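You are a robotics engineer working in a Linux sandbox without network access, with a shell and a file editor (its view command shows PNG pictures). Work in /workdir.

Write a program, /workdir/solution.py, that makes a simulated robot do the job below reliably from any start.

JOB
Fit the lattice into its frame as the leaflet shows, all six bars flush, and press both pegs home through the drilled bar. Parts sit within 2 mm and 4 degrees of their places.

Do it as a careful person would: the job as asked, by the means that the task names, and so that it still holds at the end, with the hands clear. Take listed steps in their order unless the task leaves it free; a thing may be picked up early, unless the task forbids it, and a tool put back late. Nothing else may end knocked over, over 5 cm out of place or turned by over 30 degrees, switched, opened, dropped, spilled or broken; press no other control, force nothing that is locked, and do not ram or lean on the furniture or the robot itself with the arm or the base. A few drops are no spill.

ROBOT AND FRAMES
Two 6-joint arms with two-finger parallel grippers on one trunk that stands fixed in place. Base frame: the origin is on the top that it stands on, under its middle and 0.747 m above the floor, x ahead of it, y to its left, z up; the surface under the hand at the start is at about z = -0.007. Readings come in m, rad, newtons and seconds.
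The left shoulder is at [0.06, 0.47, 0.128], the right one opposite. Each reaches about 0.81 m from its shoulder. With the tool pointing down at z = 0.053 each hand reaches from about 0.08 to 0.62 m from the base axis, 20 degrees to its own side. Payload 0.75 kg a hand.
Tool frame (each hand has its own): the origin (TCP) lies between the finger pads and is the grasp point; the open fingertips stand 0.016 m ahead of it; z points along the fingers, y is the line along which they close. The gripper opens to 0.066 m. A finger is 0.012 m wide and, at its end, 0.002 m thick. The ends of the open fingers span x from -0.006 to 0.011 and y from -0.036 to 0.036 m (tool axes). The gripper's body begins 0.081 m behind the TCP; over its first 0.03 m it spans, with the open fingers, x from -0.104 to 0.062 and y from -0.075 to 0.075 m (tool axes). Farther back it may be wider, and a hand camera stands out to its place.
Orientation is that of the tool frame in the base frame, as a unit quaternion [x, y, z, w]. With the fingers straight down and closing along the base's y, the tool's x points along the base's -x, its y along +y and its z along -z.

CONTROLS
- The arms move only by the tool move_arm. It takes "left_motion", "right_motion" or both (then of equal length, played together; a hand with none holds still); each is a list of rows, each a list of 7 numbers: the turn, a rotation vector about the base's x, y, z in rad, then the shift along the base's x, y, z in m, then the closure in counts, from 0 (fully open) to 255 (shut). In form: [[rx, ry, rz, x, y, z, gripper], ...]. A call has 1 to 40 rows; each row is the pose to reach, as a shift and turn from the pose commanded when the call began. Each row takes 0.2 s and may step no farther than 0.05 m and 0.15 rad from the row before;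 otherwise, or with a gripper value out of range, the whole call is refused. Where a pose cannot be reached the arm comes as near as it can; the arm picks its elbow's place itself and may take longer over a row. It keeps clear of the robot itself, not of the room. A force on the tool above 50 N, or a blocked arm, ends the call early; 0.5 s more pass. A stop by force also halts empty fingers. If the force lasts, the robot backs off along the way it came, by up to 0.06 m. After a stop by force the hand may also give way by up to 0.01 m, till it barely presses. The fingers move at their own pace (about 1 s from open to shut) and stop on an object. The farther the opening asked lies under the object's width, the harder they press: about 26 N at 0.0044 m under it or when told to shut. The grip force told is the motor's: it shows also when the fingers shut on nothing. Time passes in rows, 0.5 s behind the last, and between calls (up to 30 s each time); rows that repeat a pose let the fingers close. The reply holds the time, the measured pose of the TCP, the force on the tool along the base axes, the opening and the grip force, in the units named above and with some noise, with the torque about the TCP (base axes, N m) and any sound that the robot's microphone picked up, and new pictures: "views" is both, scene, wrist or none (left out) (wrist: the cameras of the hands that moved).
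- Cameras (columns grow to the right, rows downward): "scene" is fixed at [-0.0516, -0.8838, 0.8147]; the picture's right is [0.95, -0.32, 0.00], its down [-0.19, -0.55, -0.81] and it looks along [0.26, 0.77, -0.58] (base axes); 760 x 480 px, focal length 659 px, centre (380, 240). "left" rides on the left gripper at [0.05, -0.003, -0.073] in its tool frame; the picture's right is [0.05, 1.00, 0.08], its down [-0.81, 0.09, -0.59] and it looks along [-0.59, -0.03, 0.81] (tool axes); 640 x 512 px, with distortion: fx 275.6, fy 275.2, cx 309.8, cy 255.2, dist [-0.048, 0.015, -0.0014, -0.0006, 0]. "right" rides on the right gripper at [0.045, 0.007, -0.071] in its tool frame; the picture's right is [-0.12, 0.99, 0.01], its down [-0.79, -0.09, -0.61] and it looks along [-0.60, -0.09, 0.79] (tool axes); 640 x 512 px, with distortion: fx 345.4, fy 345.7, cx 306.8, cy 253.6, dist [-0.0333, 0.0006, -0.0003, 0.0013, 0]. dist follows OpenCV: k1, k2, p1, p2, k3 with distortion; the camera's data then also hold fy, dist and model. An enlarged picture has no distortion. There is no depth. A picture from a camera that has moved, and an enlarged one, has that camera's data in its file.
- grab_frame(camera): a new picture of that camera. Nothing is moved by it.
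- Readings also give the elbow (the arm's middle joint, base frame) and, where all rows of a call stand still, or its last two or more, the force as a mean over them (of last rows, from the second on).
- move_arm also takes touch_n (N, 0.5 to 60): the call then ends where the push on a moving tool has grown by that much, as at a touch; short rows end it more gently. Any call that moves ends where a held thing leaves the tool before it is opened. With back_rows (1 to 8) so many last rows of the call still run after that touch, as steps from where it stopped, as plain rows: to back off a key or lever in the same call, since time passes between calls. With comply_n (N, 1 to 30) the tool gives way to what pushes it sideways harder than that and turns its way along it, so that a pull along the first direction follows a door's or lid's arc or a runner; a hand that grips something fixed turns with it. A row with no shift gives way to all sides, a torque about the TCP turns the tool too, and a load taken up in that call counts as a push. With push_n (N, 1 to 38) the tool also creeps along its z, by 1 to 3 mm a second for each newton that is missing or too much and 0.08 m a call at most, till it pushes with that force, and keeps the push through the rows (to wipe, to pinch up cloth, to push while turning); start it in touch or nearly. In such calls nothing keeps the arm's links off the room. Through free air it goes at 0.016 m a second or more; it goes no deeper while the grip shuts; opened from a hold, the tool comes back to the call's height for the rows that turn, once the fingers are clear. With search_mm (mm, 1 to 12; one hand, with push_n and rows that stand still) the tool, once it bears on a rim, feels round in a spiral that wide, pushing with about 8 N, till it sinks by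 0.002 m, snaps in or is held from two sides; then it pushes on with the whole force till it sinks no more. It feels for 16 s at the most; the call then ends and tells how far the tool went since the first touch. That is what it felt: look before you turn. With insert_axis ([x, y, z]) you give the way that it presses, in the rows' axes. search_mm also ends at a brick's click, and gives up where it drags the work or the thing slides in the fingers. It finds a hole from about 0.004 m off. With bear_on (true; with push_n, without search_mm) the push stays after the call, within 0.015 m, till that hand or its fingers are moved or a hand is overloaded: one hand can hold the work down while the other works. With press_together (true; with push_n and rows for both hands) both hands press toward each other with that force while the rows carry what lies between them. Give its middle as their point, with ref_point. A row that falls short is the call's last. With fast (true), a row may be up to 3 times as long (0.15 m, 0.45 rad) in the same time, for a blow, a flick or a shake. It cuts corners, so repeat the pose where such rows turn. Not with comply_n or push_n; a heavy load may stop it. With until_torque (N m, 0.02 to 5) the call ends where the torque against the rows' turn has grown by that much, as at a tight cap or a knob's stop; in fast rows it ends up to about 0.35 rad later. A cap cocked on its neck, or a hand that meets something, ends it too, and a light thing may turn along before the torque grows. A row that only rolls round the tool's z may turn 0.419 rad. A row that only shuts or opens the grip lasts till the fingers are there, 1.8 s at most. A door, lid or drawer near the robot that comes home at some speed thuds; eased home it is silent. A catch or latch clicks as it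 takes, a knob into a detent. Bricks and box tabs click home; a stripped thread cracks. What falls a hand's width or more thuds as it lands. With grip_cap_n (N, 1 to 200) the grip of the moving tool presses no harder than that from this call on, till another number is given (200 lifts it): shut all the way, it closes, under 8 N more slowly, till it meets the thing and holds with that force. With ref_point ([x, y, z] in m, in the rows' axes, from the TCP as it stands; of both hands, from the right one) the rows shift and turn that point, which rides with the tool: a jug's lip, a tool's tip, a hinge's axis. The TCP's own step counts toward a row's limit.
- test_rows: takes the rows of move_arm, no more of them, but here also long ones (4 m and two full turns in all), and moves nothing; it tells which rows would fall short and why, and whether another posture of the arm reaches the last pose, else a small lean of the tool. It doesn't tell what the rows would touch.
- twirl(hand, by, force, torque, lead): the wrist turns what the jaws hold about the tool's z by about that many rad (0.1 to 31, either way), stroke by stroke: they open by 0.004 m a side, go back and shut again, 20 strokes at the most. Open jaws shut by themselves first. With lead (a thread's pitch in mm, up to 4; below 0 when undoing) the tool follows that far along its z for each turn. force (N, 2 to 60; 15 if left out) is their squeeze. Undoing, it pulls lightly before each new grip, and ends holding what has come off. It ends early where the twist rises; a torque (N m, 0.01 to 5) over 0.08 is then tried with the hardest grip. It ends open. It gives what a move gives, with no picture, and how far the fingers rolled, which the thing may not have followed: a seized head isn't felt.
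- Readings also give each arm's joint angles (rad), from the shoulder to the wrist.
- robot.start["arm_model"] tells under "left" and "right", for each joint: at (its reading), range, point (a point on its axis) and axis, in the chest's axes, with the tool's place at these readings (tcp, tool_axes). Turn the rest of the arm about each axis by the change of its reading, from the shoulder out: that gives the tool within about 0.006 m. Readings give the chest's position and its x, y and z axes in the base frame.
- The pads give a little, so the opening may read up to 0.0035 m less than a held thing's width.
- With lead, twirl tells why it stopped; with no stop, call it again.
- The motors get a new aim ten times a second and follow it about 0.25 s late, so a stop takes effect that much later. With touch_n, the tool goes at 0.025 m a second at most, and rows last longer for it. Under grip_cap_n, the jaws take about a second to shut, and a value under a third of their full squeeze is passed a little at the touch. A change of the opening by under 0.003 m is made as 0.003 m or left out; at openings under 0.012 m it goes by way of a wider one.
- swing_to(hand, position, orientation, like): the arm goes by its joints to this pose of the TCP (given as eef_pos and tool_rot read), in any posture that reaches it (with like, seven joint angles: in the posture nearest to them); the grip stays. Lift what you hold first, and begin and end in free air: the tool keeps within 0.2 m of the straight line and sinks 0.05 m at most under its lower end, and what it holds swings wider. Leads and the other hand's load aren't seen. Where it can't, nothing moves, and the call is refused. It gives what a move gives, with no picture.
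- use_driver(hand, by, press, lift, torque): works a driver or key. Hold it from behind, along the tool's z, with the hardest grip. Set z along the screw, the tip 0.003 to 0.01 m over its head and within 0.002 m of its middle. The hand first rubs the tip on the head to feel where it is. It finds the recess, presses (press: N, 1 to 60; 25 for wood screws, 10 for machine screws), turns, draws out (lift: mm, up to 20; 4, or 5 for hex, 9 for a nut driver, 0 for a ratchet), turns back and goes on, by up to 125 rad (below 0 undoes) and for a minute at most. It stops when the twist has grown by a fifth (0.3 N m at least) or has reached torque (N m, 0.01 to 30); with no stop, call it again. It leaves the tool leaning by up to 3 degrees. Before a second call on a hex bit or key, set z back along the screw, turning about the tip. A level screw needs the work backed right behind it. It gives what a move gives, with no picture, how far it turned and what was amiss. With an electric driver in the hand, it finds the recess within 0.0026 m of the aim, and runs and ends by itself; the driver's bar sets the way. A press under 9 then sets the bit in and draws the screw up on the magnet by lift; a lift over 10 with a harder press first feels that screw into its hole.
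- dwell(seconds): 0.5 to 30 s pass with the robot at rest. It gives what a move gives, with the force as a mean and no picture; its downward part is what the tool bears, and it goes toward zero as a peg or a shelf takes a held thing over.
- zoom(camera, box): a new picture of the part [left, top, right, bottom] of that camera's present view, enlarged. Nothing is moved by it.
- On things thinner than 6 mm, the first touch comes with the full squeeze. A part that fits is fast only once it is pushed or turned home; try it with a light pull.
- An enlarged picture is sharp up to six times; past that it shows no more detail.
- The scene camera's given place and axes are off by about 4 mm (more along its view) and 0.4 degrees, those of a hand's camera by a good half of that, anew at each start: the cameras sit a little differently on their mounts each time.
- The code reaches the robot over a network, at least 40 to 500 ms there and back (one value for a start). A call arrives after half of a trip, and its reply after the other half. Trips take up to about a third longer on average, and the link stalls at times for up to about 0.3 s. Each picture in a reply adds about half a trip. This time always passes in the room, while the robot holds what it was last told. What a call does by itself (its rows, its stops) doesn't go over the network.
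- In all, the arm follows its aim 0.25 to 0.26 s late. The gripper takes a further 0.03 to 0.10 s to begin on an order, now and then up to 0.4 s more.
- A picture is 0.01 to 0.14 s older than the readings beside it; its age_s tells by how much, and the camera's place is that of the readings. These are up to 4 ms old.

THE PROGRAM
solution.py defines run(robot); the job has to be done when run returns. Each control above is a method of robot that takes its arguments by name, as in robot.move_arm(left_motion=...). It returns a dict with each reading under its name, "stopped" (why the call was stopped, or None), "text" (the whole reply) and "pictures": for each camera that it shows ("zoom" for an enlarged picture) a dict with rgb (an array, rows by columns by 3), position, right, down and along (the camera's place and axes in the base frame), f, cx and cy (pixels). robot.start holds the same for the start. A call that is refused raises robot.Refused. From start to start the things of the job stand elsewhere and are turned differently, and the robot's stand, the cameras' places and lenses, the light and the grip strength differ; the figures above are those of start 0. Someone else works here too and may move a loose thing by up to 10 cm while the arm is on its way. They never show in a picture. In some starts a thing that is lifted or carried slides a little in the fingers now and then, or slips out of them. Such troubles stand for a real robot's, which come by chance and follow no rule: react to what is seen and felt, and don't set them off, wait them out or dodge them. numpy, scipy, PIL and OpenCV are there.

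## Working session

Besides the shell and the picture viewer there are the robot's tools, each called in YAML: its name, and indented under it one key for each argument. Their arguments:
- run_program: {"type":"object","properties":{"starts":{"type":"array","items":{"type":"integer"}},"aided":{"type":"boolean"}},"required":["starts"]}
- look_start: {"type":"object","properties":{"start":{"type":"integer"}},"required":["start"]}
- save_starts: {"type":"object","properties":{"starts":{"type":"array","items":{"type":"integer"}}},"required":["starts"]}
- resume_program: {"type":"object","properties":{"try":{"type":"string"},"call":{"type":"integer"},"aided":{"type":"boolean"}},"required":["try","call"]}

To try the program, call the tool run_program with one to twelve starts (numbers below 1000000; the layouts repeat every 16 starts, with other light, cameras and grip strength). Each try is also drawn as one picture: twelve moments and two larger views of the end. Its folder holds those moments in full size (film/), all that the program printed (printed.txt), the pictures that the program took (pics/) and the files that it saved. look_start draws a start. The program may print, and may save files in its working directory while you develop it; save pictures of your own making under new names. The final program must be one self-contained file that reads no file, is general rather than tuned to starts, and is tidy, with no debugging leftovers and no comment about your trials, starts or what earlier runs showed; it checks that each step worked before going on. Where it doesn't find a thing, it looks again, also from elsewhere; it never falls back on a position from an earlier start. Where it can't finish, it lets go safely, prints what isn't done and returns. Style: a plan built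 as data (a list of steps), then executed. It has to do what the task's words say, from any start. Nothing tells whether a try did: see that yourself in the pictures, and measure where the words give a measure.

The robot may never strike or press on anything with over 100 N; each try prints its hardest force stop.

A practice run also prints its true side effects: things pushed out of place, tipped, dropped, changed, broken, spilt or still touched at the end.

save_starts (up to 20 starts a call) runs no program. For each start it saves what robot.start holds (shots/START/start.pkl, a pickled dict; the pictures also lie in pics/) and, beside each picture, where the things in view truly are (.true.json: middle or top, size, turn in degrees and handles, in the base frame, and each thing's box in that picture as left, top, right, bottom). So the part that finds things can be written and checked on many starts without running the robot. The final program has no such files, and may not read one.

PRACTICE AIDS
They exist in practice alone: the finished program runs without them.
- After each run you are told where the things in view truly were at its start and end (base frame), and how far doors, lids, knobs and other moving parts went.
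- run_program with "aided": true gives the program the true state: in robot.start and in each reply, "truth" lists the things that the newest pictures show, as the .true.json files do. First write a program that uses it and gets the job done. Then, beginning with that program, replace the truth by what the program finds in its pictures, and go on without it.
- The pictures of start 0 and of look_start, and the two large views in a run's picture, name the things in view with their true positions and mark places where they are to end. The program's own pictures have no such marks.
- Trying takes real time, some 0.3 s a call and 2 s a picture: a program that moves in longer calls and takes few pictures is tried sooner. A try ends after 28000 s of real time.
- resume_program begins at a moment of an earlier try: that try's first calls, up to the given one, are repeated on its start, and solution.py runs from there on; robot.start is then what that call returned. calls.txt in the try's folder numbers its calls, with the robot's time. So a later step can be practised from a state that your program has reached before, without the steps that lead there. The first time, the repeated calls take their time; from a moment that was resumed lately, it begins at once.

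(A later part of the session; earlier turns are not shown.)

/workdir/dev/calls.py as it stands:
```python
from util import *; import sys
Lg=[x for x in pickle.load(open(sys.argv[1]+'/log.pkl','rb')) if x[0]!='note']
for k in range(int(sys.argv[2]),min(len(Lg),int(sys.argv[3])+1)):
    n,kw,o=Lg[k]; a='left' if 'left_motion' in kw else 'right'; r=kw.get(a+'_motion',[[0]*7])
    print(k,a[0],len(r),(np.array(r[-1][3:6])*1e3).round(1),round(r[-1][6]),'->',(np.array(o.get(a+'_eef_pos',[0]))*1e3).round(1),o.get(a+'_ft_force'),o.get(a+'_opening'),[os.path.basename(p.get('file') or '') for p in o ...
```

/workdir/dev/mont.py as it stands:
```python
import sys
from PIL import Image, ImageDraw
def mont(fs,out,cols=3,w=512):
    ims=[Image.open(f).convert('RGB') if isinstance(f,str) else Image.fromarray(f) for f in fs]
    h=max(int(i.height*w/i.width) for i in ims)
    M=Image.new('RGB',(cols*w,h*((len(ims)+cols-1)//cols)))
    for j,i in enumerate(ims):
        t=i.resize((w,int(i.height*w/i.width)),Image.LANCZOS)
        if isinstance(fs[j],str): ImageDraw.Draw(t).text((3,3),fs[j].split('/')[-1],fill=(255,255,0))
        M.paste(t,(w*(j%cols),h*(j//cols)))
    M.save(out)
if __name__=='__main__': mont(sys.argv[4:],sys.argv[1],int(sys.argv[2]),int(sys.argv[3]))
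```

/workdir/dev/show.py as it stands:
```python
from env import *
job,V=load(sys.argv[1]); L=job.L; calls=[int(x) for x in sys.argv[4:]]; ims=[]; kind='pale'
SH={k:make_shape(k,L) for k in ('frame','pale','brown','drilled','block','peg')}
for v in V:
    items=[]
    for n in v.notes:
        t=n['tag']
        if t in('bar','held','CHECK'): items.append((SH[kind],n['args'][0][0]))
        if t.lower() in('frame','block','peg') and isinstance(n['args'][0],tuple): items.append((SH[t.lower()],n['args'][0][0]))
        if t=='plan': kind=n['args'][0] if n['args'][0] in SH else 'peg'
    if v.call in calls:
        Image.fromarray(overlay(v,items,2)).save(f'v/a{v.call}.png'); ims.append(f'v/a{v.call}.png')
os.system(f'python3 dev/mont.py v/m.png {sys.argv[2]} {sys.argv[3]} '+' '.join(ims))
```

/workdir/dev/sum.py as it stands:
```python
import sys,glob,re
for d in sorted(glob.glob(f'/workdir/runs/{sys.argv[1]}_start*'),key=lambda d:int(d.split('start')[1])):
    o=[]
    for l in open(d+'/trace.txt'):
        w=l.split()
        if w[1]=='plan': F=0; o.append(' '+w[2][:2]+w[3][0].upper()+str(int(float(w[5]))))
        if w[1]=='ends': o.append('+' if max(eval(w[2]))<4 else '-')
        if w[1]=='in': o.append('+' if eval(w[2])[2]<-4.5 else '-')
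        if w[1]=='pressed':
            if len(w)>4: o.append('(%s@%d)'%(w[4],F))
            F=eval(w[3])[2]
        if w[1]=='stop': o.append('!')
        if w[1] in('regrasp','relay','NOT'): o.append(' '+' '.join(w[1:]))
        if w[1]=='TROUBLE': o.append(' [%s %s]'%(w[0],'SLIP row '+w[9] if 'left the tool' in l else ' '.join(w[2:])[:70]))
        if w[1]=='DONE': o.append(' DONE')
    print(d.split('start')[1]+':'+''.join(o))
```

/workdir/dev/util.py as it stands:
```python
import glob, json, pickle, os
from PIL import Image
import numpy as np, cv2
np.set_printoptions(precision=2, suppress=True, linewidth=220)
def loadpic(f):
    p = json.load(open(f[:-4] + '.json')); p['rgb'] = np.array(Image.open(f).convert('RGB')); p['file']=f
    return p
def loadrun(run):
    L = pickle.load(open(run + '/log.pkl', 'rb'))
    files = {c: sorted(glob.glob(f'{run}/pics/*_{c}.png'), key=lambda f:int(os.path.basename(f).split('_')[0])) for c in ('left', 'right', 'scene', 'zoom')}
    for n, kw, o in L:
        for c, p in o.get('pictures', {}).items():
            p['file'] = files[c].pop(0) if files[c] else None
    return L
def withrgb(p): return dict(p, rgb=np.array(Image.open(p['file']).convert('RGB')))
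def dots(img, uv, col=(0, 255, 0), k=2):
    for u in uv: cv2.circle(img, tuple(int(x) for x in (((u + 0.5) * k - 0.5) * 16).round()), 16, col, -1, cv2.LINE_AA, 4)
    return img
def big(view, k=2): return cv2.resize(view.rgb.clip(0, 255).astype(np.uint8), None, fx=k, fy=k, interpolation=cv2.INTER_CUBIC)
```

run_program:
  starts: [6,14,12,0,1,3,5,7]
  aided: true

```text
start 6: the program ran to its end; ended at 672 s after 229 calls; force stops 0; side effects: none; picture: runs/017_start6/film.png
truly, at the start (base frame, m): lattice frame middle [0.234, 0.168, 0.003], turned -176.0 degrees; pale lattice bar middle [0.319, 0.313, 0.003], turned 4.0 degrees; pale lattice bar middle [0.257, 0.59, 0.003], turned 20.0 degrees; pale lattice bar middle [0.277, -0.05, 0.003], turned 176.0 degrees; brown lattice bar middle [0.321, -0.124, 0.003], turned 8.0 degrees; drilled lattice bar middle [0.287, -0.183, 0.003], turned -180.0 degrees; brown lattice bar middle [0.349, 0.379, 0.003], turned 4.0 degrees; dark peg middle [0.298, 0.467, 0.018], turned 22.0 degrees; dark peg middle [0.335, 0.47, 0.018], turned 69.0 degrees; guide bar middle [0.48, -0.445, 0.001], turned -88.0 degrees; short rail blank middle [0.264, -0.393, 0.003], turned -90.0 degrees; bush block middle [0.408, -0.663, 0.003], turned 7.0 degrees; brass spacer middle [0.345, -0.267, 0.004], turned -131.0 degrees; drill jig leaflet middle [0.659, -0.402, 0.128], turned -82.0 degrees; brass spacer middle [0.41, -0.245, 0.004], turned -46.0 degrees; peg block middle [0.317, 0.469, 0.002], turned 4.0 degrees
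truly, at the end (base frame, m): lattice frame middle [0.237, 0.167, 0.003], turned -177.0 degrees; pale lattice bar middle [0.237, 0.168, 0.003], turned -87.0 degrees; pale lattice bar middle [0.287, 0.17, 0.003], turned -87.0 degrees; pale lattice bar middle [0.187, 0.165, 0.003], turned 93.0 degrees; brown lattice bar middle [0.239, 0.117, 0.003], turned 3.0 degrees; drilled lattice bar middle [0.236, 0.168, 0.003], turned -177.0 degrees; brown lattice bar middle [0.235, 0.218, 0.003], turned 3.0 degrees; dark peg middle [0.338, 0.172, 0.01], turned 4.0 degrees; dark peg middle [0.135, 0.164, 0.01], turned 10.0 degrees; short rail blank middle [0.264, -0.393, 0.003], turned -90.0 degrees; peg block middle [0.316, 0.468, 0.002], turned 3.0 degrees; brass spacer middle [0.345, -0.267, 0.004], turned -131.0 degrees; guide bar middle [0.48, -0.445, 0.001], turned -88.0 degrees; brass spacer middle [0.41, -0.245, 0.004], turned -46.0 degrees; bush block middle [0.408, -0.663, 0.003], turned 7.0 degrees; red wedge middle [0.18, 0.744, 0.018], turned -75.0 degrees
Trying to fit the first pale bar: the pale bar is not where it was
All steps are done.

start 14: the program ran to its end; ended at 623 s after 248 calls; force stops 0; side effects: none; picture: runs/017_start14/film.png
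truly, at the start (base frame, m): lattice frame middle [0.205, 0.001, 0.007], turned 6.0 degrees; pale lattice bar middle [0.309, 0.179, 0.007], turned 1.0 degrees; pale lattice bar middle [0.328, 0.239, 0.007], turned 11.0 degrees; pale lattice bar middle [0.291, -0.293, 0.007], turned -162.0 degrees; brown lattice bar middle [0.282, 0.305, 0.007], turned 12.0 degrees; drilled lattice bar middle [0.341, -0.153, 0.007], turned 7.0 degrees; brown lattice bar middle [0.204, -0.218, 0.007], turned 14.0 degrees; dark peg middle [0.268, 0.381, 0.023], turned 40.0 degrees; dark peg middle [0.31, 0.378, 0.023], turned 102.0 degrees; guide bar middle [0.49, -0.556, 0.002], turned -95.0 degrees; brass spacer middle [0.336, -0.345, 0.007], turned -74.0 degrees; short rail blank middle [0.293, -0.585, 0.006], turned -90.0 degrees; brass spacer middle [0.274, -0.348, 0.007], turned -93.0 degrees; drill jig leaflet middle [0.648, -0.542, 0.127], turned -84.0 degrees; peg block middle [0.289, 0.38, 0.005], turned -4.0 degrees; bush block middle [0.388, -0.793, 0.006], turned 6.0 degrees
truly, at the end (base frame, m): lattice frame middle [0.197, -0.004, 0.007], turned 7.0 degrees; pale lattice bar middle [0.198, -0.004, 0.007], turned -83.0 degrees; pale lattice bar middle [0.254, 0.003, 0.007], turned -83.0 degrees; pale lattice bar middle [0.141, -0.01, 0.007], turned -83.0 degrees; brown lattice bar middle [0.191, 0.053, 0.007], turned 7.0 degrees; drilled lattice bar middle [0.198, -0.004, 0.007], turned 7.0 degrees; brown lattice bar middle [0.204, -0.06, 0.007], turned 7.0 degrees; dark peg middle [0.311, 0.01, 0.015], turned 48.0 degrees; dark peg middle [0.084, -0.017, 0.014], turned -19.0 degrees; peg block middle [0.289, 0.38, 0.005], turned -4.0 degrees; brass spacer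 middle [0.274, -0.348, 0.007], turned -93.0 degrees; brass spacer middle [0.336, -0.345, 0.007], turned -74.0 degrees; short rail blank middle [0.293, -0.585, 0.006], turned -90.0 degrees; guide bar middle [0.49, -0.556, 0.002], turned -95.0 degrees; drill jig leaflet middle [0.648, -0.542, 0.127], turned -84.0 degrees; bush block middle [0.388, -0.793, 0.006], turned 6.0 degrees
Trying to fit the second pale bar: the pale bar is not where it was
All steps are done.

start 12: the program ran to its end; ended at 455 s after 183 calls; force stops 0; side effects: none; picture: runs/017_start12/film.png
truly, at the start (base frame, m): lattice frame middle [0.251, 0.0, 0.004], turned 93.0 degrees; pale lattice bar middle [0.507, -0.277, 0.004], turned -164.0 degrees; pale lattice bar middle [0.33, -0.194, 0.004], turned 7.0 degrees; pale lattice bar middle [0.177, 0.267, 0.004], turned 7.0 degrees; brown lattice bar middle [0.278, 0.153, 0.004], turned 178.0 degrees; drilled lattice bar middle [0.261, 0.228, 0.004], turned -164.0 degrees; brown lattice bar middle [0.354, -0.235, 0.004], turned 13.0 degrees; dark peg middle [0.235, 0.354, 0.019], turned -133.0 degrees; dark peg middle [0.273, 0.341, 0.019], turned 44.0 degrees; lattice leaflet middle [0.559, 0.052, 0.135], turned -81.0 degrees; peg block middle [0.254, 0.348, 0.002], turned -19.0 degrees; brass spacer middle [0.388, -0.416, 0.003], turned -89.0 degrees
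truly, at the end (base frame, m): lattice frame middle [0.251, -0.002, 0.004], turned 94.0 degrees; pale lattice bar middle [0.255, -0.057, 0.004], turned -176.0 degrees; pale lattice bar middle [0.251, -0.002, 0.004], turned 4.0 degrees; pale lattice bar middle [0.247, 0.053, 0.004], turned 4.0 degrees; brown lattice bar middle [0.306, 0.002, 0.004], turned 94.0 degrees; drilled lattice bar middle [0.251, -0.002, 0.004], turned 94.0 degrees; brown lattice bar middle [0.196, -0.006, 0.004], turned 94.0 degrees; dark peg middle [0.259, -0.113, 0.011], turned -176.0 degrees; dark peg middle [0.243, 0.109, 0.011], turned 11.0 degrees; brass spacer middle [0.295, -0.45, 0.003], turned -79.0 degrees; peg block middle [0.255, 0.348, 0.002], turned -20.0 degrees; brass spacer middle [0.388, -0.416, 0.003], turned -89.0 degrees; red wedge middle [0.216, 0.634, 0.021], turned -54.0 degrees; short rail blank middle [0.285, -0.64, 0.004], turned -85.0 degrees; guide bar middle [0.492, -0.573, -0.001], turned -74.0 degrees; dowel block middle [0.031, 0.63, 0.003], turned 12.0 degrees
All steps are done.

start 0: the program ran to its end; ended at 829 s after 347 calls; force stops 1, the hardest at 50 N; side effects: none; picture: runs/017_start0/film.png
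truly, at the start (base frame, m): lattice frame middle [0.301, 0.055, 0.004], turned -91.0 degrees; pale lattice bar middle [0.205, 0.239, 0.004], turned 23.0 degrees; pale lattice bar middle [0.256, -0.146, 0.004], turned 175.0 degrees; pale lattice bar middle [0.269, -0.096, 0.004], turned -1.0 degrees; brown lattice bar middle [0.307, 0.315, 0.004], turned 4.0 degrees; drilled lattice bar middle [0.189, -0.224, 0.004], turned 2.0 degrees; brown lattice bar middle [0.282, 0.52, 0.004], turned -24.0 degrees; dark peg middle [0.195, 0.376, 0.018], turned 122.0 degrees; dark peg middle [0.232, 0.367, 0.018], turned -95.0 degrees; peg block middle [0.213, 0.372, 0.002], turned -14.0 degrees; lattice leaflet middle [0.542, 0.03, 0.124], turned -87.0 degrees; brass spacer middle [0.317, -0.294, 0.005], turned -135.0 degrees; brass spacer middle [0.195, -0.323, 0.005], turned -114.0 degrees; red wedge middle [0.283, 0.737, 0.022], turned -111.0 degrees
truly, at the end (base frame, m): lattice frame middle [0.297, 0.057, 0.004], turned -92.0 degrees; pale lattice bar middle [0.299, 0.109, 0.004], turned -2.0 degrees; pale lattice bar middle [0.295, 0.005, 0.004], turned 178.0 degrees; pale lattice bar middle [0.297, 0.057, 0.004], turned -2.0 degrees; brown lattice bar middle [0.349, 0.055, 0.004], turned -92.0 degrees; drilled lattice bar middle [0.297, 0.057, 0.004], turned 88.0 degrees; brown lattice bar middle [0.246, 0.059, 0.004], turned -92.0 degrees; dark peg middle [0.282, 0.191, -0.004], turned -129.0 degrees; peg block middle [0.216, 0.373, 0.002], turned -13.0 degrees; brass spacer middle [0.195, -0.323, 0.005], turned -114.0 degrees; brass spacer middle [0.317, -0.294, 0.005], turned -135.0 degrees; guide bar middle [0.412, -0.486, 0.0], turned -104.0 degrees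; short rail blank middle [0.186, -0.601, 0.003], turned -124.0 degrees; drill jig leaflet middle [0.575, -0.534, 0.124], turned -90.0 degrees; red wedge middle [0.283, 0.737, 0.022], turned -111.0 degrees; bush block middle [0.293, -0.76, 0.003], turned 0.0 degrees
Trying to press the second peg home: the peg is not home
Trying to press the second peg home: the peg is not home
Trying to press the second peg home: the peg is not home
Trying to press the second peg home: the peg is not home
Trying to press the second peg home: the peg is not home
Not done: press the second peg home; check that all bars are flush

start 1: the program ran to its end; ended at 516 s after 203 calls; force stops 0; side effects: none; picture: runs/017_start1/film.png
truly, at the start (base frame, m): lattice frame middle [0.248, 0.004, 0.002], turned -95.0 degrees; pale lattice bar middle [0.29, 0.164, 0.002], turned 1.0 degrees; pale lattice bar middle [0.284, 0.236, 0.002], turned 10.0 degrees; pale lattice bar middle [0.214, -0.246, 0.002], turned -171.0 degrees; brown lattice bar middle [0.234, -0.19, 0.002], turned 7.0 degrees; drilled lattice bar middle [0.441, 0.405, 0.002], turned -171.0 degrees; brown lattice bar middle [0.288, -0.322, 0.002], turned -11.0 degrees; dark peg middle [0.384, 0.331, 0.018], turned 115.0 degrees; dark peg middle [0.424, 0.34, 0.018], turned -25.0 degrees; lattice leaflet middle [0.571, -0.005, 0.128], turned -91.0 degrees; peg block middle [0.404, 0.336, 0.0], turned 13.0 degrees; brass spacer middle [0.356, -0.392, 0.002], turned -143.0 degrees; brass spacer middle [0.239, -0.385, 0.002], turned -35.0 degrees
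truly, at the end (base frame, m): lattice frame middle [0.246, 0.004, 0.002], turned -93.0 degrees; pale lattice bar middle [0.246, 0.004, 0.002], turned -3.0 degrees; pale lattice bar middle [0.249, 0.06, 0.002], turned -3.0 degrees; pale lattice bar middle [0.243, -0.052, 0.002], turned 177.0 degrees; brown lattice bar middle [0.191, 0.008, 0.002], turned 87.0 degrees; drilled lattice bar middle [0.246, 0.004, 0.002], turned 87.0 degrees; brown lattice bar middle [0.302, 0.001, 0.002], turned 87.0 degrees; dark peg middle [0.24, -0.109, 0.01], turned 66.0 degrees; dark peg middle [0.253, 0.117, 0.01], turned -7.0 degrees; brass spacer middle [0.239, -0.385, 0.002], turned -35.0 degrees; brass spacer middle [0.356, -0.392, 0.002], turned -143.0 degrees; short rail blank middle [0.206, -0.618, 0.002], turned -117.0 degrees; peg block middle [0.405, 0.334, 0.0], turned 13.0 degrees; red wedge middle [0.305, 0.661, 0.019], turned -135.0 degrees; guide bar middle [0.409, -0.618, -0.002], turned -99.0 degrees; dowel block middle [0.091, 0.675, 0.001], turned 25.0 degrees
Trying to fit the drilled bar: the drilled bar is not where it was
All steps are done.

start 3: the program ran to its end; ended at 583 s after 231 calls; force stops 0; side effects: none; picture: runs/017_start3/film.png
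truly, at the start (base frame, m): lattice frame middle [0.317, -0.006, 0.007], turned -77.0 degrees; pale lattice bar middle [0.28, -0.187, 0.007], turned -166.0 degrees; pale lattice bar middle [0.418, -0.249, 0.007], turned 13.0 degrees; pale lattice bar middle [0.298, 0.222, 0.007], turned -164.0 degrees; brown lattice bar middle [0.291, 0.157, 0.007], turned -162.0 degrees; drilled lattice bar middle [0.154, 0.241, 0.007], turned -174.0 degrees; brown lattice bar middle [0.46, -0.197, 0.007], turned 10.0 degrees; dark peg middle [0.298, 0.322, 0.023], turned 45.0 degrees; dark peg middle [0.337, 0.338, 0.023], turned 135.0 degrees; brass spacer middle [0.379, -0.327, 0.006], turned -83.0 degrees; brass spacer middle [0.445, -0.322, 0.006], turned -108.0 degrees; peg block middle [0.317, 0.33, 0.005], turned 22.0 degrees; lattice leaflet middle [0.585, 0.108, 0.133], turned -79.0 degrees
truly, at the end (base frame, m): lattice frame middle [0.314, 0.001, 0.007], turned -77.0 degrees; pale lattice bar middle [0.314, 0.001, 0.007], turned -167.0 degrees; pale lattice bar middle [0.327, -0.054, 0.007], turned 13.0 degrees; pale lattice bar middle [0.302, 0.057, 0.007], turned -167.0 degrees; brown lattice bar middle [0.37, 0.014, 0.007], turned 103.0 degrees; drilled lattice bar middle [0.315, 0.002, 0.007], turned 103.0 degrees; brown lattice bar middle [0.259, -0.011, 0.007], turned 103.0 degrees; dark peg middle [0.289, 0.114, 0.014], turned 28.0 degrees; dark peg middle [0.34, -0.111, 0.014], turned 43.0 degrees; peg block middle [0.319, 0.33, 0.005], turned 23.0 degrees; brass spacer middle [0.379, -0.327, 0.006], turned -83.0 degrees; short rail blank middle [0.283, -0.619, 0.007], turned -88.0 degrees; red wedge middle [0.219, 0.654, 0.022], turned -87.0 degrees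; brass spacer middle [0.445, -0.322, 0.006], turned -108.0 degrees; dowel block middle [0.017, 0.62, 0.006], turned 8.0 degrees; guide bar middle [0.582, -0.586, 0.003], turned -73.0 degrees
Trying to fit the first pale bar: the pale bar is not where it was
Trying to press the second peg home: the peg is not home
All steps are done.

start 5: the program ran to its end; ended at 513 s after 205 calls; force stops 0; side effects: none; picture: runs/017_start5/film.png
truly, at the start (base frame, m): lattice frame middle [0.325, -0.03, 0.009], turned -16.0 degrees; pale lattice bar middle [0.319, -0.359, 0.009], turned 177.0 degrees; pale lattice bar middle [0.33, 0.357, 0.009], turned -164.0 degrees; pale lattice bar middle [0.331, 0.179, 0.009], turned -6.0 degrees; brown lattice bar middle [0.338, -0.237, 0.009], turned -13.0 degrees; drilled lattice bar middle [0.273, -0.286, 0.009], turned 1.0 degrees; brown lattice bar middle [0.359, 0.137, 0.009], turned -5.0 degrees; dark peg middle [0.277, 0.271, 0.025], turned 60.0 degrees; dark peg middle [0.316, 0.277, 0.025], turned -94.0 degrees; peg block middle [0.297, 0.274, 0.008], turned 10.0 degrees; lattice leaflet middle [0.607, -0.022, 0.121], turned -97.0 degrees
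truly, at the end (base frame, m): lattice frame middle [0.318, -0.031, 0.009], turned -16.0 degrees; pale lattice bar middle [0.369, -0.045, 0.009], turned -106.0 degrees; pale lattice bar middle [0.266, -0.017, 0.009], turned 74.0 degrees; pale lattice bar middle [0.318, -0.031, 0.009], turned -106.0 degrees; brown lattice bar middle [0.303, -0.083, 0.009], turned -16.0 degrees; drilled lattice bar middle [0.318, -0.031, 0.009], turned -16.0 degrees; brown lattice bar middle [0.332, 0.021, 0.009], turned -16.0 degrees; dark peg middle [0.21, -0.009, 0.024], turned -8.0 degrees; brass spacer middle [0.194, -0.404, 0.008], turned -113.0 degrees; brass spacer middle [0.36, -0.438, 0.008], turned -51.0 degrees; red wedge middle [0.289, 0.597, 0.027], turned -76.0 degrees; peg block middle [0.295, 0.273, 0.008], turned 10.0 degrees; dowel block middle [0.161, 0.625, 0.008], turned 21.0 degrees; short rail blank middle [0.172, -0.65, 0.009], turned -93.0 degrees; guide bar middle [0.376, -0.667, 0.006], turned -96.0 degrees; drill jig leaflet middle [0.554, -0.681, 0.121], turned -95.0 degrees
All steps are done.

start 7: the program ran to its end; ended at 484 s after 190 calls; force stops 0; side effects: none; picture: runs/017_start7/film.png
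truly, at the start (base frame, m): lattice frame middle [0.317, 0.042, 0.007], turned -82.0 degrees; pale lattice bar middle [0.356, 0.414, 0.007], turned 22.0 degrees; pale lattice bar middle [0.301, 0.257, 0.007], turned 6.0 degrees; pale lattice bar middle [0.295, -0.219, 0.007], turned -176.0 degrees; brown lattice bar middle [0.32, -0.118, 0.007], turned 5.0 degrees; drilled lattice bar middle [0.346, -0.176, 0.007], turned -3.0 degrees; brown lattice bar middle [0.297, 0.219, 0.007], turned -177.0 degrees; dark peg middle [0.145, 0.344, 0.024], turned -48.0 degrees; dark peg middle [0.187, 0.341, 0.024], turned 171.0 degrees; guide bar middle [0.507, -0.47, 0.003], turned -86.0 degrees; brass spacer middle [0.375, -0.306, 0.006], turned -113.0 degrees; short rail blank middle [0.262, -0.575, 0.006], turned -51.0 degrees; drill jig leaflet middle [0.668, -0.511, 0.132], turned -83.0 degrees; peg block middle [0.166, 0.343, 0.006], turned -4.0 degrees; bush block middle [0.412, -0.768, 0.005], turned 7.0 degrees
truly, at the end (base frame, m): lattice frame middle [0.319, 0.038, 0.007], turned -81.0 degrees; pale lattice bar middle [0.311, 0.094, 0.007], turned 9.0 degrees; pale lattice bar middle [0.319, 0.038, 0.007], turned 9.0 degrees; pale lattice bar middle [0.328, -0.018, 0.007], turned -171.0 degrees; brown lattice bar middle [0.263, 0.03, 0.007], turned 99.0 degrees; drilled lattice bar middle [0.319, 0.038, 0.007], turned 99.0 degrees; brown lattice bar middle [0.375, 0.047, 0.007], turned 99.0 degrees; dark peg middle [0.302, 0.152, 0.015], turned -40.0 degrees; dark peg middle [0.336, -0.075, 0.015], turned 166.0 degrees; brass spacer middle [0.285, -0.376, 0.006], turned -67.0 degrees; peg block middle [0.167, 0.342, 0.006], turned -3.0 degrees; short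 rail blank middle [0.262, -0.575, 0.006], turned -51.0 degrees; brass spacer middle [0.375, -0.306, 0.006], turned -113.0 degrees; trial dowel middle [0.135, 0.656, 0.025], turned -82.0 degrees; guide bar middle [0.507, -0.47, 0.003], turned -86.0 degrees; trial dowel middle [0.13, 0.695, 0.025], turned -82.0 degrees
All steps are done.
```

```bash
cd /workdir && python3 dev/sum.py 017; for s in 0 5 3; do echo == $s; awk '/plan peg/{f=1} f' runs/017_start$s/trace.txt | awk '/TROUBLE/{n++} n<1' | grep -v " block \| frame \|CHECK" | cut -c1-70 | tr '\n' ';'; echo; done
```

```text
0: paL0+ paR16-+ paR0+ brL0+ brL0+ drR8+ peL18+ prR0(True@19) peL10+ prL0(False@45) [199 the peg is not home] prL0(False@46) [235 the peg is not home] prL0(False@44) [270 the peg is not home] prL0(False@44) [305 the peg is not home] prL0!(False@43) [342 the peg is not home] NOT
1: paL0-+ paL0+ paR0+ brR0+ brR0+ drL0 [112 the drilled bar is not where it was] drL0+ peL18+ prR0(True@11) peL18+ prL0(True@8) DONE
3: paL0 [23 the pale bar is not where it was] paL0+ paR0+ paR0+ brL8+ brR0+ drL0+ peL33+ prR0(True@24) peL10+ prL0(False@45) [207 the peg is not home] prL0(True@7) DONE
5: paL0+ paL8+ paR0+ brL0+ brR0-+ drR0+ peL33+ prR16(True@28) peL10+ prL0(False@44) DONE
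6: paL0 [23 the pale bar is not where it was] paL0+ paL0+ paL8+ brL0+ brR30-+ relay inf 0.9 drL8+ peL18+ prL0(True@26) peL18+ prL0(True@19) DONE
7: paL0+ paL0+ paR0+ brL0+ brR0+ drR8+ peL18+ prR0(True@27) peL2+ prL0(True@18) DONE
12: paL0+ paR0+ paR0+ brL0+ brR0+ drL0+ peL26+ prR0(True@15) peL10+ prL0(True@12) DONE
14: paL0+ paL0 [40 the pale bar is not where it was] paL0+ paR0+ brL0- regrasp+ brR0- regrasp+ drR0- regrasp+ peL18+ prL0(True@9) peL26+ prR0(True@12) DONE
== 0
130 plan peg left 0.07 18.0 [-30.3,-65.8];132 peg 0.81/22 [0.4,0.2,0.2,-0.9,2.2,0.];133 peg 0.74/20 [-0.,0.2,0.,0.,0.1,0.];135 grasp [0.8,-0.1,0.2,5.3,-1.3,1.3];138 held 0.98/41 [-0.,-0.1,1.9,1.6,5.1,-0.];140 held 0.98/41 [-0.4,-0.,0.3,0.9,0.,0.];141 over [-0.7,-0.1,6.2];142 over [-1.1,-0.2,2.1];143 over [0.8,0.1,3.2];144 over [-0.87,-0.27,0.35];145 over [-0.18,0.59,1.77];146 in [0.2,-0.1,-10.8] [-0.9,0.,3.3];147 sunk [0.8,-1.9,-14.7] [-2.8,6.4,10.2];150 plan press right 0.4 0.0;157 pressed [1.,1.8,9.1,14.1,3.4,2.2] [-0.3,0.,13.];158 pressed [1.7,1.5,8.1,14.4,-1.1,2.1] [1.,2.3,16.2];159 pressed [1.5,0.8,7.7,8.9,0.3,2.1] [-2.1,-2.9,20.1];160 pressed [0.3,-0.8,2.6,0.4,7.,2.1] [-0.1,0.,19.6];160 pressed [0.3,-0.8,2.6,0.4,7.,2.1] [-0.1,0.,19.6] True;161 plan peg left 0.0 10.0 [-34.5,-51.8];163 peg 0.63/17 [0.1,-0.1,0.1,0.1,1.2,-0.];164 peg 0.93/25 [0.3,0.2,0.3,-0.6,2.,0.];166 grasp [0.3,0.2,0.2,2.2,3.,-0.9];169 held 0.95/40 [0.,0.,1.2,1.6,11.4,0.];171 held 0.93/39 [-0.5,-0.1,0.6,0.4,3.8,-0.];172 over [-0.2,0.1,6.2];173 over [0.2,-0.7,4.1];174 over [-0.32,0.11,1.85];175 in [-0.2,0.5,-9.1] [0.3,-0.4,2.9];176 sunk [0.2,-1.,-15.1] [-0.5,0.6,10.4];179 plan press left 0.0 0.0;185 pressed [-1.5,1.2,-1.2,16.3,7.1,1.] [1.,-0.2,2.7];186 pressed [-3.2,3.7,-5.6,24.2,14.5,0.7] [1.2,-1.7,3.5];187 pressed [-4.5,5.2,-9.6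,32.9,19.1,0.4] [1.1,-1.,3.3];188 pressed [-5.1,6.1,-10.5,37.4,23.6,0.4] [0.1,0.3,5.4];189 pressed [-5.1,6.2,-10.6,37.4,23.7,-1.4] [-0.9,1.7,11.6];190 pressed [-5.2,6.2,-10.7,37.4,23.7,-1.4] [0.7,-0.5,17.3];191 pressed [-5.2,6.1,-10.7,39.2,22.7,-1.4] [0.8,-1.2,19.6];192 pressed [-5.2,6.1,-10.8,39.2,22.7,-1.4] [0.4,-1.1,23.8];193 pressed [-5.2,6.1,-10.9,39.2,22.7,-1.4] [3.6,-4.7,31.1];194 pressed [-5.2,6.,-10.9,38.2,20.9,-1.5] [3.3,-4.5,36.2];195 pressed [-5.2,6.,-10.9,38.2,20.9,-1.5] [2.4,-2.6,37.6];196 pressed [-5.2,6.,-10.9,38.2,20.9,-1.5] [-3.1,2.6,38.4];197 pressed [-5.3,6.,-11.,38.2,20.9,-1.5] [-2.7,1.6,41.9];198 pressed [-5.3,6.,-11.,40.,20.,-1.5] [-1.1,2.7,45.9];198 pressed [-5.3,6.,-11.,40.,20.,-1.5] [-1.1,2.7,45.9] False;
== 5
135 plan peg left 1.02 33.0 [8.2,-40.5];137 peg 0.78/21 [0.3,0.1,0.1,0.,1.7,-0.];138 peg 0.70/19 [-0.,0.3,0.,-1.5,0.,0.];140 grasp [1.3,-0.8,-0.6,1.2,-1.3,-2.9];143 held 0.95/37 [0.1,-0.3,2.4,-1.9,0.7,0.];145 held 0.90/35 [-0.2,0.,0.2,-1.3,-2.8,-0.];146 over [0.53,0.88,1.99];147 over [1.5,-0.7,4.4];148 over [0.6,1.3,3.6];149 over [0.32,0.61,-0.09];150 in [0.3,0.8,-7.7] [2.,-2.2,4.2];151 sunk [0.7,0.2,-14.2] [-0.8,1.6,11.2];154 plan press right 1.33 16.0;161 pressed [3.5,0.1,12.1,0.3,-15.6,5.9] [1.3,-0.2,15.8];162 pressed [3.6,0.1,11.9,2.2,-15.1,6.3] [-2.6,-5.1,17.9];163 pressed [2.5,-0.7,8.6,-5.1,-8.5,5.6] [-2.2,-5.6,20.3];164 pressed [2.7,-0.8,8.5,-4.7,-10.5,5.7] [-2.7,-2.3,24.7];165 pressed [3.1,-0.9,7.9,-5.9,-12.8,3.5] [-3.6,-6.8,28.1];166 pressed [1.9,-2.5,2.5,-14.1,-1.9,2.7] [-2.9,-5.2,28.6];166 pressed [1.9,-2.5,2.5,-14.1,-1.9,2.7] [-2.9,-5.2,28.6] True;167 plan peg left 0.0 10.0 [-41.4,-71.9];169 peg 0.81/22 [-0.2,-0.5,-0.,-0.3,-0.,-0.3];170 peg 0.89/24 [0.2,0.6,0.2,-2.2,1.4,0.];172 grasp [0.6,-0.7,-0.1,3.5,2.6,5.1];175 held 0.92/33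 [0.6,-0.3,0.9,-4.,-9.4,0.];177 held 0.89/34 [-0.4,0.,0.5,-2.2,0.3,0.];178 over [-0.6,0.8,5.2];179 over [-0.4,-0.1,4.2];180 over [-0.92,1.74,1.01];181 over [0.44,-0.1,1.59];182 in [0.3,0.5,-10.1] [1.2,-0.2,3.];183 sunk [0.8,0.1,-15.4] [1.9,0.4,13.4];186 plan press left 0.0 0.0;192 pressed [-0.,0.8,-0.5,6.1,-8.7,6.3] [-2.,5.3,6.8];193 pressed [0.1,0.9,-0.6,7.3,-7.1,6.3] [0.9,1.2,11.8];194 pressed [0.2,0.9,-0.6,7.3,-7.1,6.3] [-2.,6.3,16.];195 pressed [0.3,0.9,-0.6,5.7,-5.9,8.] [-1.8,3.8,20.];196 pressed [0.4,1.,-0.7,5.7,-5.9,7.9] [1.6,-2.7,25.5];197 pressed [0.4,1.,-0.7,5.7,-5.9,7.9] [-2.6,7.,26.8];198 pressed [0.5,0.9,-0.6,6.1,-8.6,7.9] [-2.3,5.6,30.3];199 pressed [0.7,0.9,-0.5,6.,-8.6,10.7] [0.3,3.5,35.9];200 pressed [0.8,0.9,-0.5,6.,-8.7,10.7] [-0.6,2.9,40.6];201 pressed [0.9,0.9,-0.5,6.,-8.7,10.7] [-0.6,2.3,44.3];201 pressed [0.9,0.9,-0.5,6.,-8.7,10.7] [-0.6,2.3,44.3] False;205 DONE ;
== 3
142 plan peg left 0.91 33.0 [19.3,-64.2];143 peg 0.81/22 [0.3,0.2,0.1,-1.,2.1,0.];144 peg 0.93/25 [0.1,0.1,0.3,-0.6,0.5,0.];146 grasp [0.4,0.1,0.4,2.7,1.5,1.7];149 held 1.00/42 [-1.5,0.2,0.5,0.3,10.,-0.];151 held 1.00/42 [-0.4,0.,0.3,0.,-3.1,-0.];152 over [-0.8,0.5,4.7];153 over [0.8,1.5,4.1];154 over [1.2,0.,2.8];155 over [-1.12,0.8,1.04];156 over [-0.09,0.46,0.36];157 in [-0.,0.4,-7.7] [-0.5,-1.6,2.6];158 sunk [0.9,-0.4,-15.7] [-1.6,3.8,11.];161 plan press right 0.4 0.0;168 pressed [1.2,1.7,6.6,7.2,-11.3,-1.1] [-1.5,-0.6,13.1];169 pressed [1.2,1.8,6.,7.2,-11.3,-1.1] [2.7,2.8,18.9];170 pressed [1.1,1.4,5.4,6.4,-9.5,-1.1] [-0.2,-1.2,21.];171 pressed [0.4,0.6,4.8,1.,-7.7,-1.1] [-0.5,-2.,23.6];172 pressed [0.1,-0.2,0.1,-6.1,-2.2,0.6] [0.2,0.3,24.9];172 pressed [0.1,-0.2,0.1,-6.1,-2.2,0.6] [0.2,0.3,24.9] True;173 plan peg left 0.0 10.0 [-31.5,-57.1];175 peg 0.59/16 [0.1,0.2,0.,0.3,0.6,0.1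];176 peg 0.93/25 [0.1,0.,0.1,-0.2,0.6,0.];178 grasp [-0.3,0.5,-0.,2.1,2.1,-0.3];181 held 1.00/42 [0.4,0.,0.1,-2.6,-5.5,-0.];183 held 0.93/39 [-0.,0.1,0.2,0.7,-0.7,0.];184 over [-1.1,-0.4,6.1];185 over [-1.4,-0.4,3.];186 over [0.2,2.1,1.7];187 over [0.2,-1.5,2.];188 over [-0.6,3.1,0.3];189 over [-1.1,0.96,0.26];190 in [-0.3,-0.2,-9.2] [1.7,-1.7,2.9];191 sunk [0.2,0.1,-17.] [0.6,-0.2,12.1];194 plan press left 0.0 0.0;200 pressed [0.7,-0.4,13.,-12.,2.9,7.4] [-4.4,5.3,23.4];201 pressed [0.7,-0.5,12.9,-14.6,2.,7.4] [-3.1,4.6,30.7];202 pressed [0.6,-0.4,12.8,-14.6,2.,7.5] [-4.,6.3,30.1];203 pressed [0.5,-0.4,12.7,-12.9,1.1,7.4] [-3.9,5.3,33.8];204 pressed [0.4,-0.4,12.6,-14.6,2.,7.5] [-7.3,10.8,37.6];205 pressed [0.1,-0.2,12.3,-13.7,3.8,7.5] [-5.5,7.1,42.5];206 pressed [-0.4,-0.1,11.5,-13.7,3.8,10.3] [-4.8,6.8,45.1];206 pressed [-0.4,-0.1,11.5,-13.7,3.8,10.3] [-4.8,6.8,45.1] False;
```

```bash
cd /workdir && python3 dev/calls.py runs/017_start0 175 187 | cut -c1-200;  python3 dev/calls.py runs/017_start5 182 193 | cut -c1-200; python3 dev/show.py runs/017_start0 2 640 180 181; cp v/a181.png v/s0a.png;  cp v/a180.png v/s0b.png; python3 dev/show.py runs/017_start5 2 640 187 188 203 204; python3 dev/show.py runs/017_start3 2 640 195 196;  python3 dev/mont.py v/m.png 3 620 v/s0b.png v/s0a.png v/a187.png v/a188.png v/a203.png v/a196.png
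```

```text
175 l 11 [  0.4   0.1 -12.2] 255 -> [306.8 154.5  43.1] [0.3, -0.4, 2.9] 0.0062 [] {"left joints allow a turn about the tool's z of": '[2.967, -2.967]'}
176 l 7 [ -2.5   2.7 -12.9] 255 -> [307.2 153.3  37.1] [-0.5, 0.6, 10.4] 0.0062 [] {"left joints allow a turn about the tool's z of": '[2.967, -2.967]'}
177 l 1 [ 4.1 -4.4 13.5] 255 -> [306.7 153.9  37.2] [1.2, -1.2, -0.1] 0.0062 [] {"left joints allow a turn about the tool's z of": '[2.967, -2.967]'}
178 l 2 [0. 0. 0.] 189 -> [306.6 154.3  37.2] [1.5, -1.5, -0.7] 0.0172 [] {"left joints allow a turn about the tool's z of": '[2.967, -2.967]'}
179 l 5 [ 1.  -2.2 48.8] 189 -> [306.  154.5  77.9] [0.3, 0.1, -5.8] 0.0172 [] {"left joints allow a turn about the tool's z of": '[2.967, -2.967]'}
180 l 4 [-1.9 -2.4 15.5] 255 -> [304.7 151.3 102. ] [-5.4, 6.4, -1.8] 0.0 [''] {"left joints allow a turn about the tool's z of": '[2.967, -2.967]'}
181 l 5 [ -0.8   3.2 -34.3] 255 -> [306.4 150.7  72.1] [0.7, -2.1, 3.1] 0.0 [''] {"left joints allow a turn about the tool's z of": '[2.967, -2.967]'}
182 l 4 [ 0.2  1.  -7. ] 255 -> [306.5 151.3  66.5] [1.2, -0.9, 2.8] 0.0 [] {"left joints allow a turn about the tool's z of": '[2.967, -2.967]'}
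183 l 4 [ 0.3  0.5 -6.4] 255 -> [306.4 152.5  59.4] [0.3, -1.1, 3.7] 0.0 [] {"left joints allow a turn about the tool's z of": '[2.967, -2.967]'}
184 l 2 [-0.3 -1.2 -3.2] 255 -> [307.2 151.1  55.5] [1.5, -0.7, 3.5] 0.0 [] {"left joints allow a turn about the tool's z of": '[2.967, -2.967]'}
185 l 8 [ -1.4   2.5 -14.5] 255 -> [305.3 153.1  42. ] [1.0, -0.2, 2.7] 0.0 [] {"left joints allow a turn about the tool's z of": '[2.967, -2.967]'}
186 l 4 [-1.4  1.8 -4.1] 255 -> [303.6 155.5  37.6] [1.2, -1.7, 3.5] 0.0 [] {"left joints allow a turn about the tool's z of": '[2.967, -2.967]'}
187 l 4 [-1.4  1.8 -4. ] 255 -> [302.2 157.   33.6] [1.1, -1.0, 3.3] 0.0 [] {"left joints allow a turn about the tool's z of": '[2.967, -2.967]'}
182 l 11 [ -2.8   6.3 -22.7] 255 -> [217.8   3.6  41.1] [1.2, -0.2, 3.0] 0.0065 [] {"left joints allow a turn about the tool's z of": '[2.967, -2.967]'}
183 l 7 [ -1.2   3.8 -16. ] 255 -> [218.3   3.6  35.8] [1.9, 0.4, 13.4] 0.0065 [] {"left joints allow a turn about the tool's z of": '[2.967, -2.967]'}
184 l 1 [ 1.8 -4.3 16. ] 255 -> [218.    3.6  35.9] [-1.2, 0.3, 0.0] 0.0065 [] {"left joints allow a turn about the tool's z of": '[2.967, -2.967]'}
185 l 2 [0. 0. 0.] 187 -> [217.4   5.7  35.7] [0.2, -0.4, 0.0] 0.0175 [] {"left joints allow a turn about the tool's z of": '[2.967, -2.967]'}
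186 l 5 [-0.1 -1.5 51.4] 187 -> [215.7   5.6  74.1] [0.6, 0.4, -4.6] 0.0175 [] {"left joints allow a turn about the tool's z of": '[2.967, -2.967]'}
187 l 4 [ 2.6 -1.8 15.6] 255 -> [215.7   1.4 101.9] [-4.6, 10.5, -2.2] 0.0 [''] {"left joints allow a turn about the tool's z of": '[2.967, -2.967]'}
188 l 6 [ -2.8   1.7 -36.4] 255 -> [218.1   2.6  71. ] [1.2, -1.4, 3.0] 0.0 [''] {"left joints allow a turn about the tool's z of": '[2.967, -2.967]'}
189 l 4 [-2.3 -1.3 -7.3] 255 -> [214.4   0.2  62.6] [-1.2, 1.6, 1.3] 0.0 [] {"left joints allow a turn about the tool's z of": '[2.967, -2.967]'}
190 l 3 [ 3.5  1.9 -3.9] 255 -> [215.6   1.9  59.1] [-0.1, -2.8, 3.4] 0.0 [] {"left joints allow a turn about the tool's z of": '[2.967, -2.967]'}
191 l 3 [ 1.2 -0.1 -5.1] 255 -> [217.8   1.8  55.6] [0.7, -0.8, 2.2] 0.0 [] {"left joints allow a turn about the tool's z of": '[2.967, -2.967]'}
192 l 8 [ -2.7   1.7 -18. ] 255 -> [216.9   2.8  41.3] [-2.0, 5.3, 6.8] 0.0 [] {"left joints allow a turn about the tool's z of": '[2.967, -2.967]'}
193 l 4 [-0.7  2.1 -5.7] 255 -> [217.    2.8  41.3] [0.9, 1.2, 11.8] 0.0 [] {"left joints allow a turn about the tool's z of": '[2.967, -2.967]'}
```

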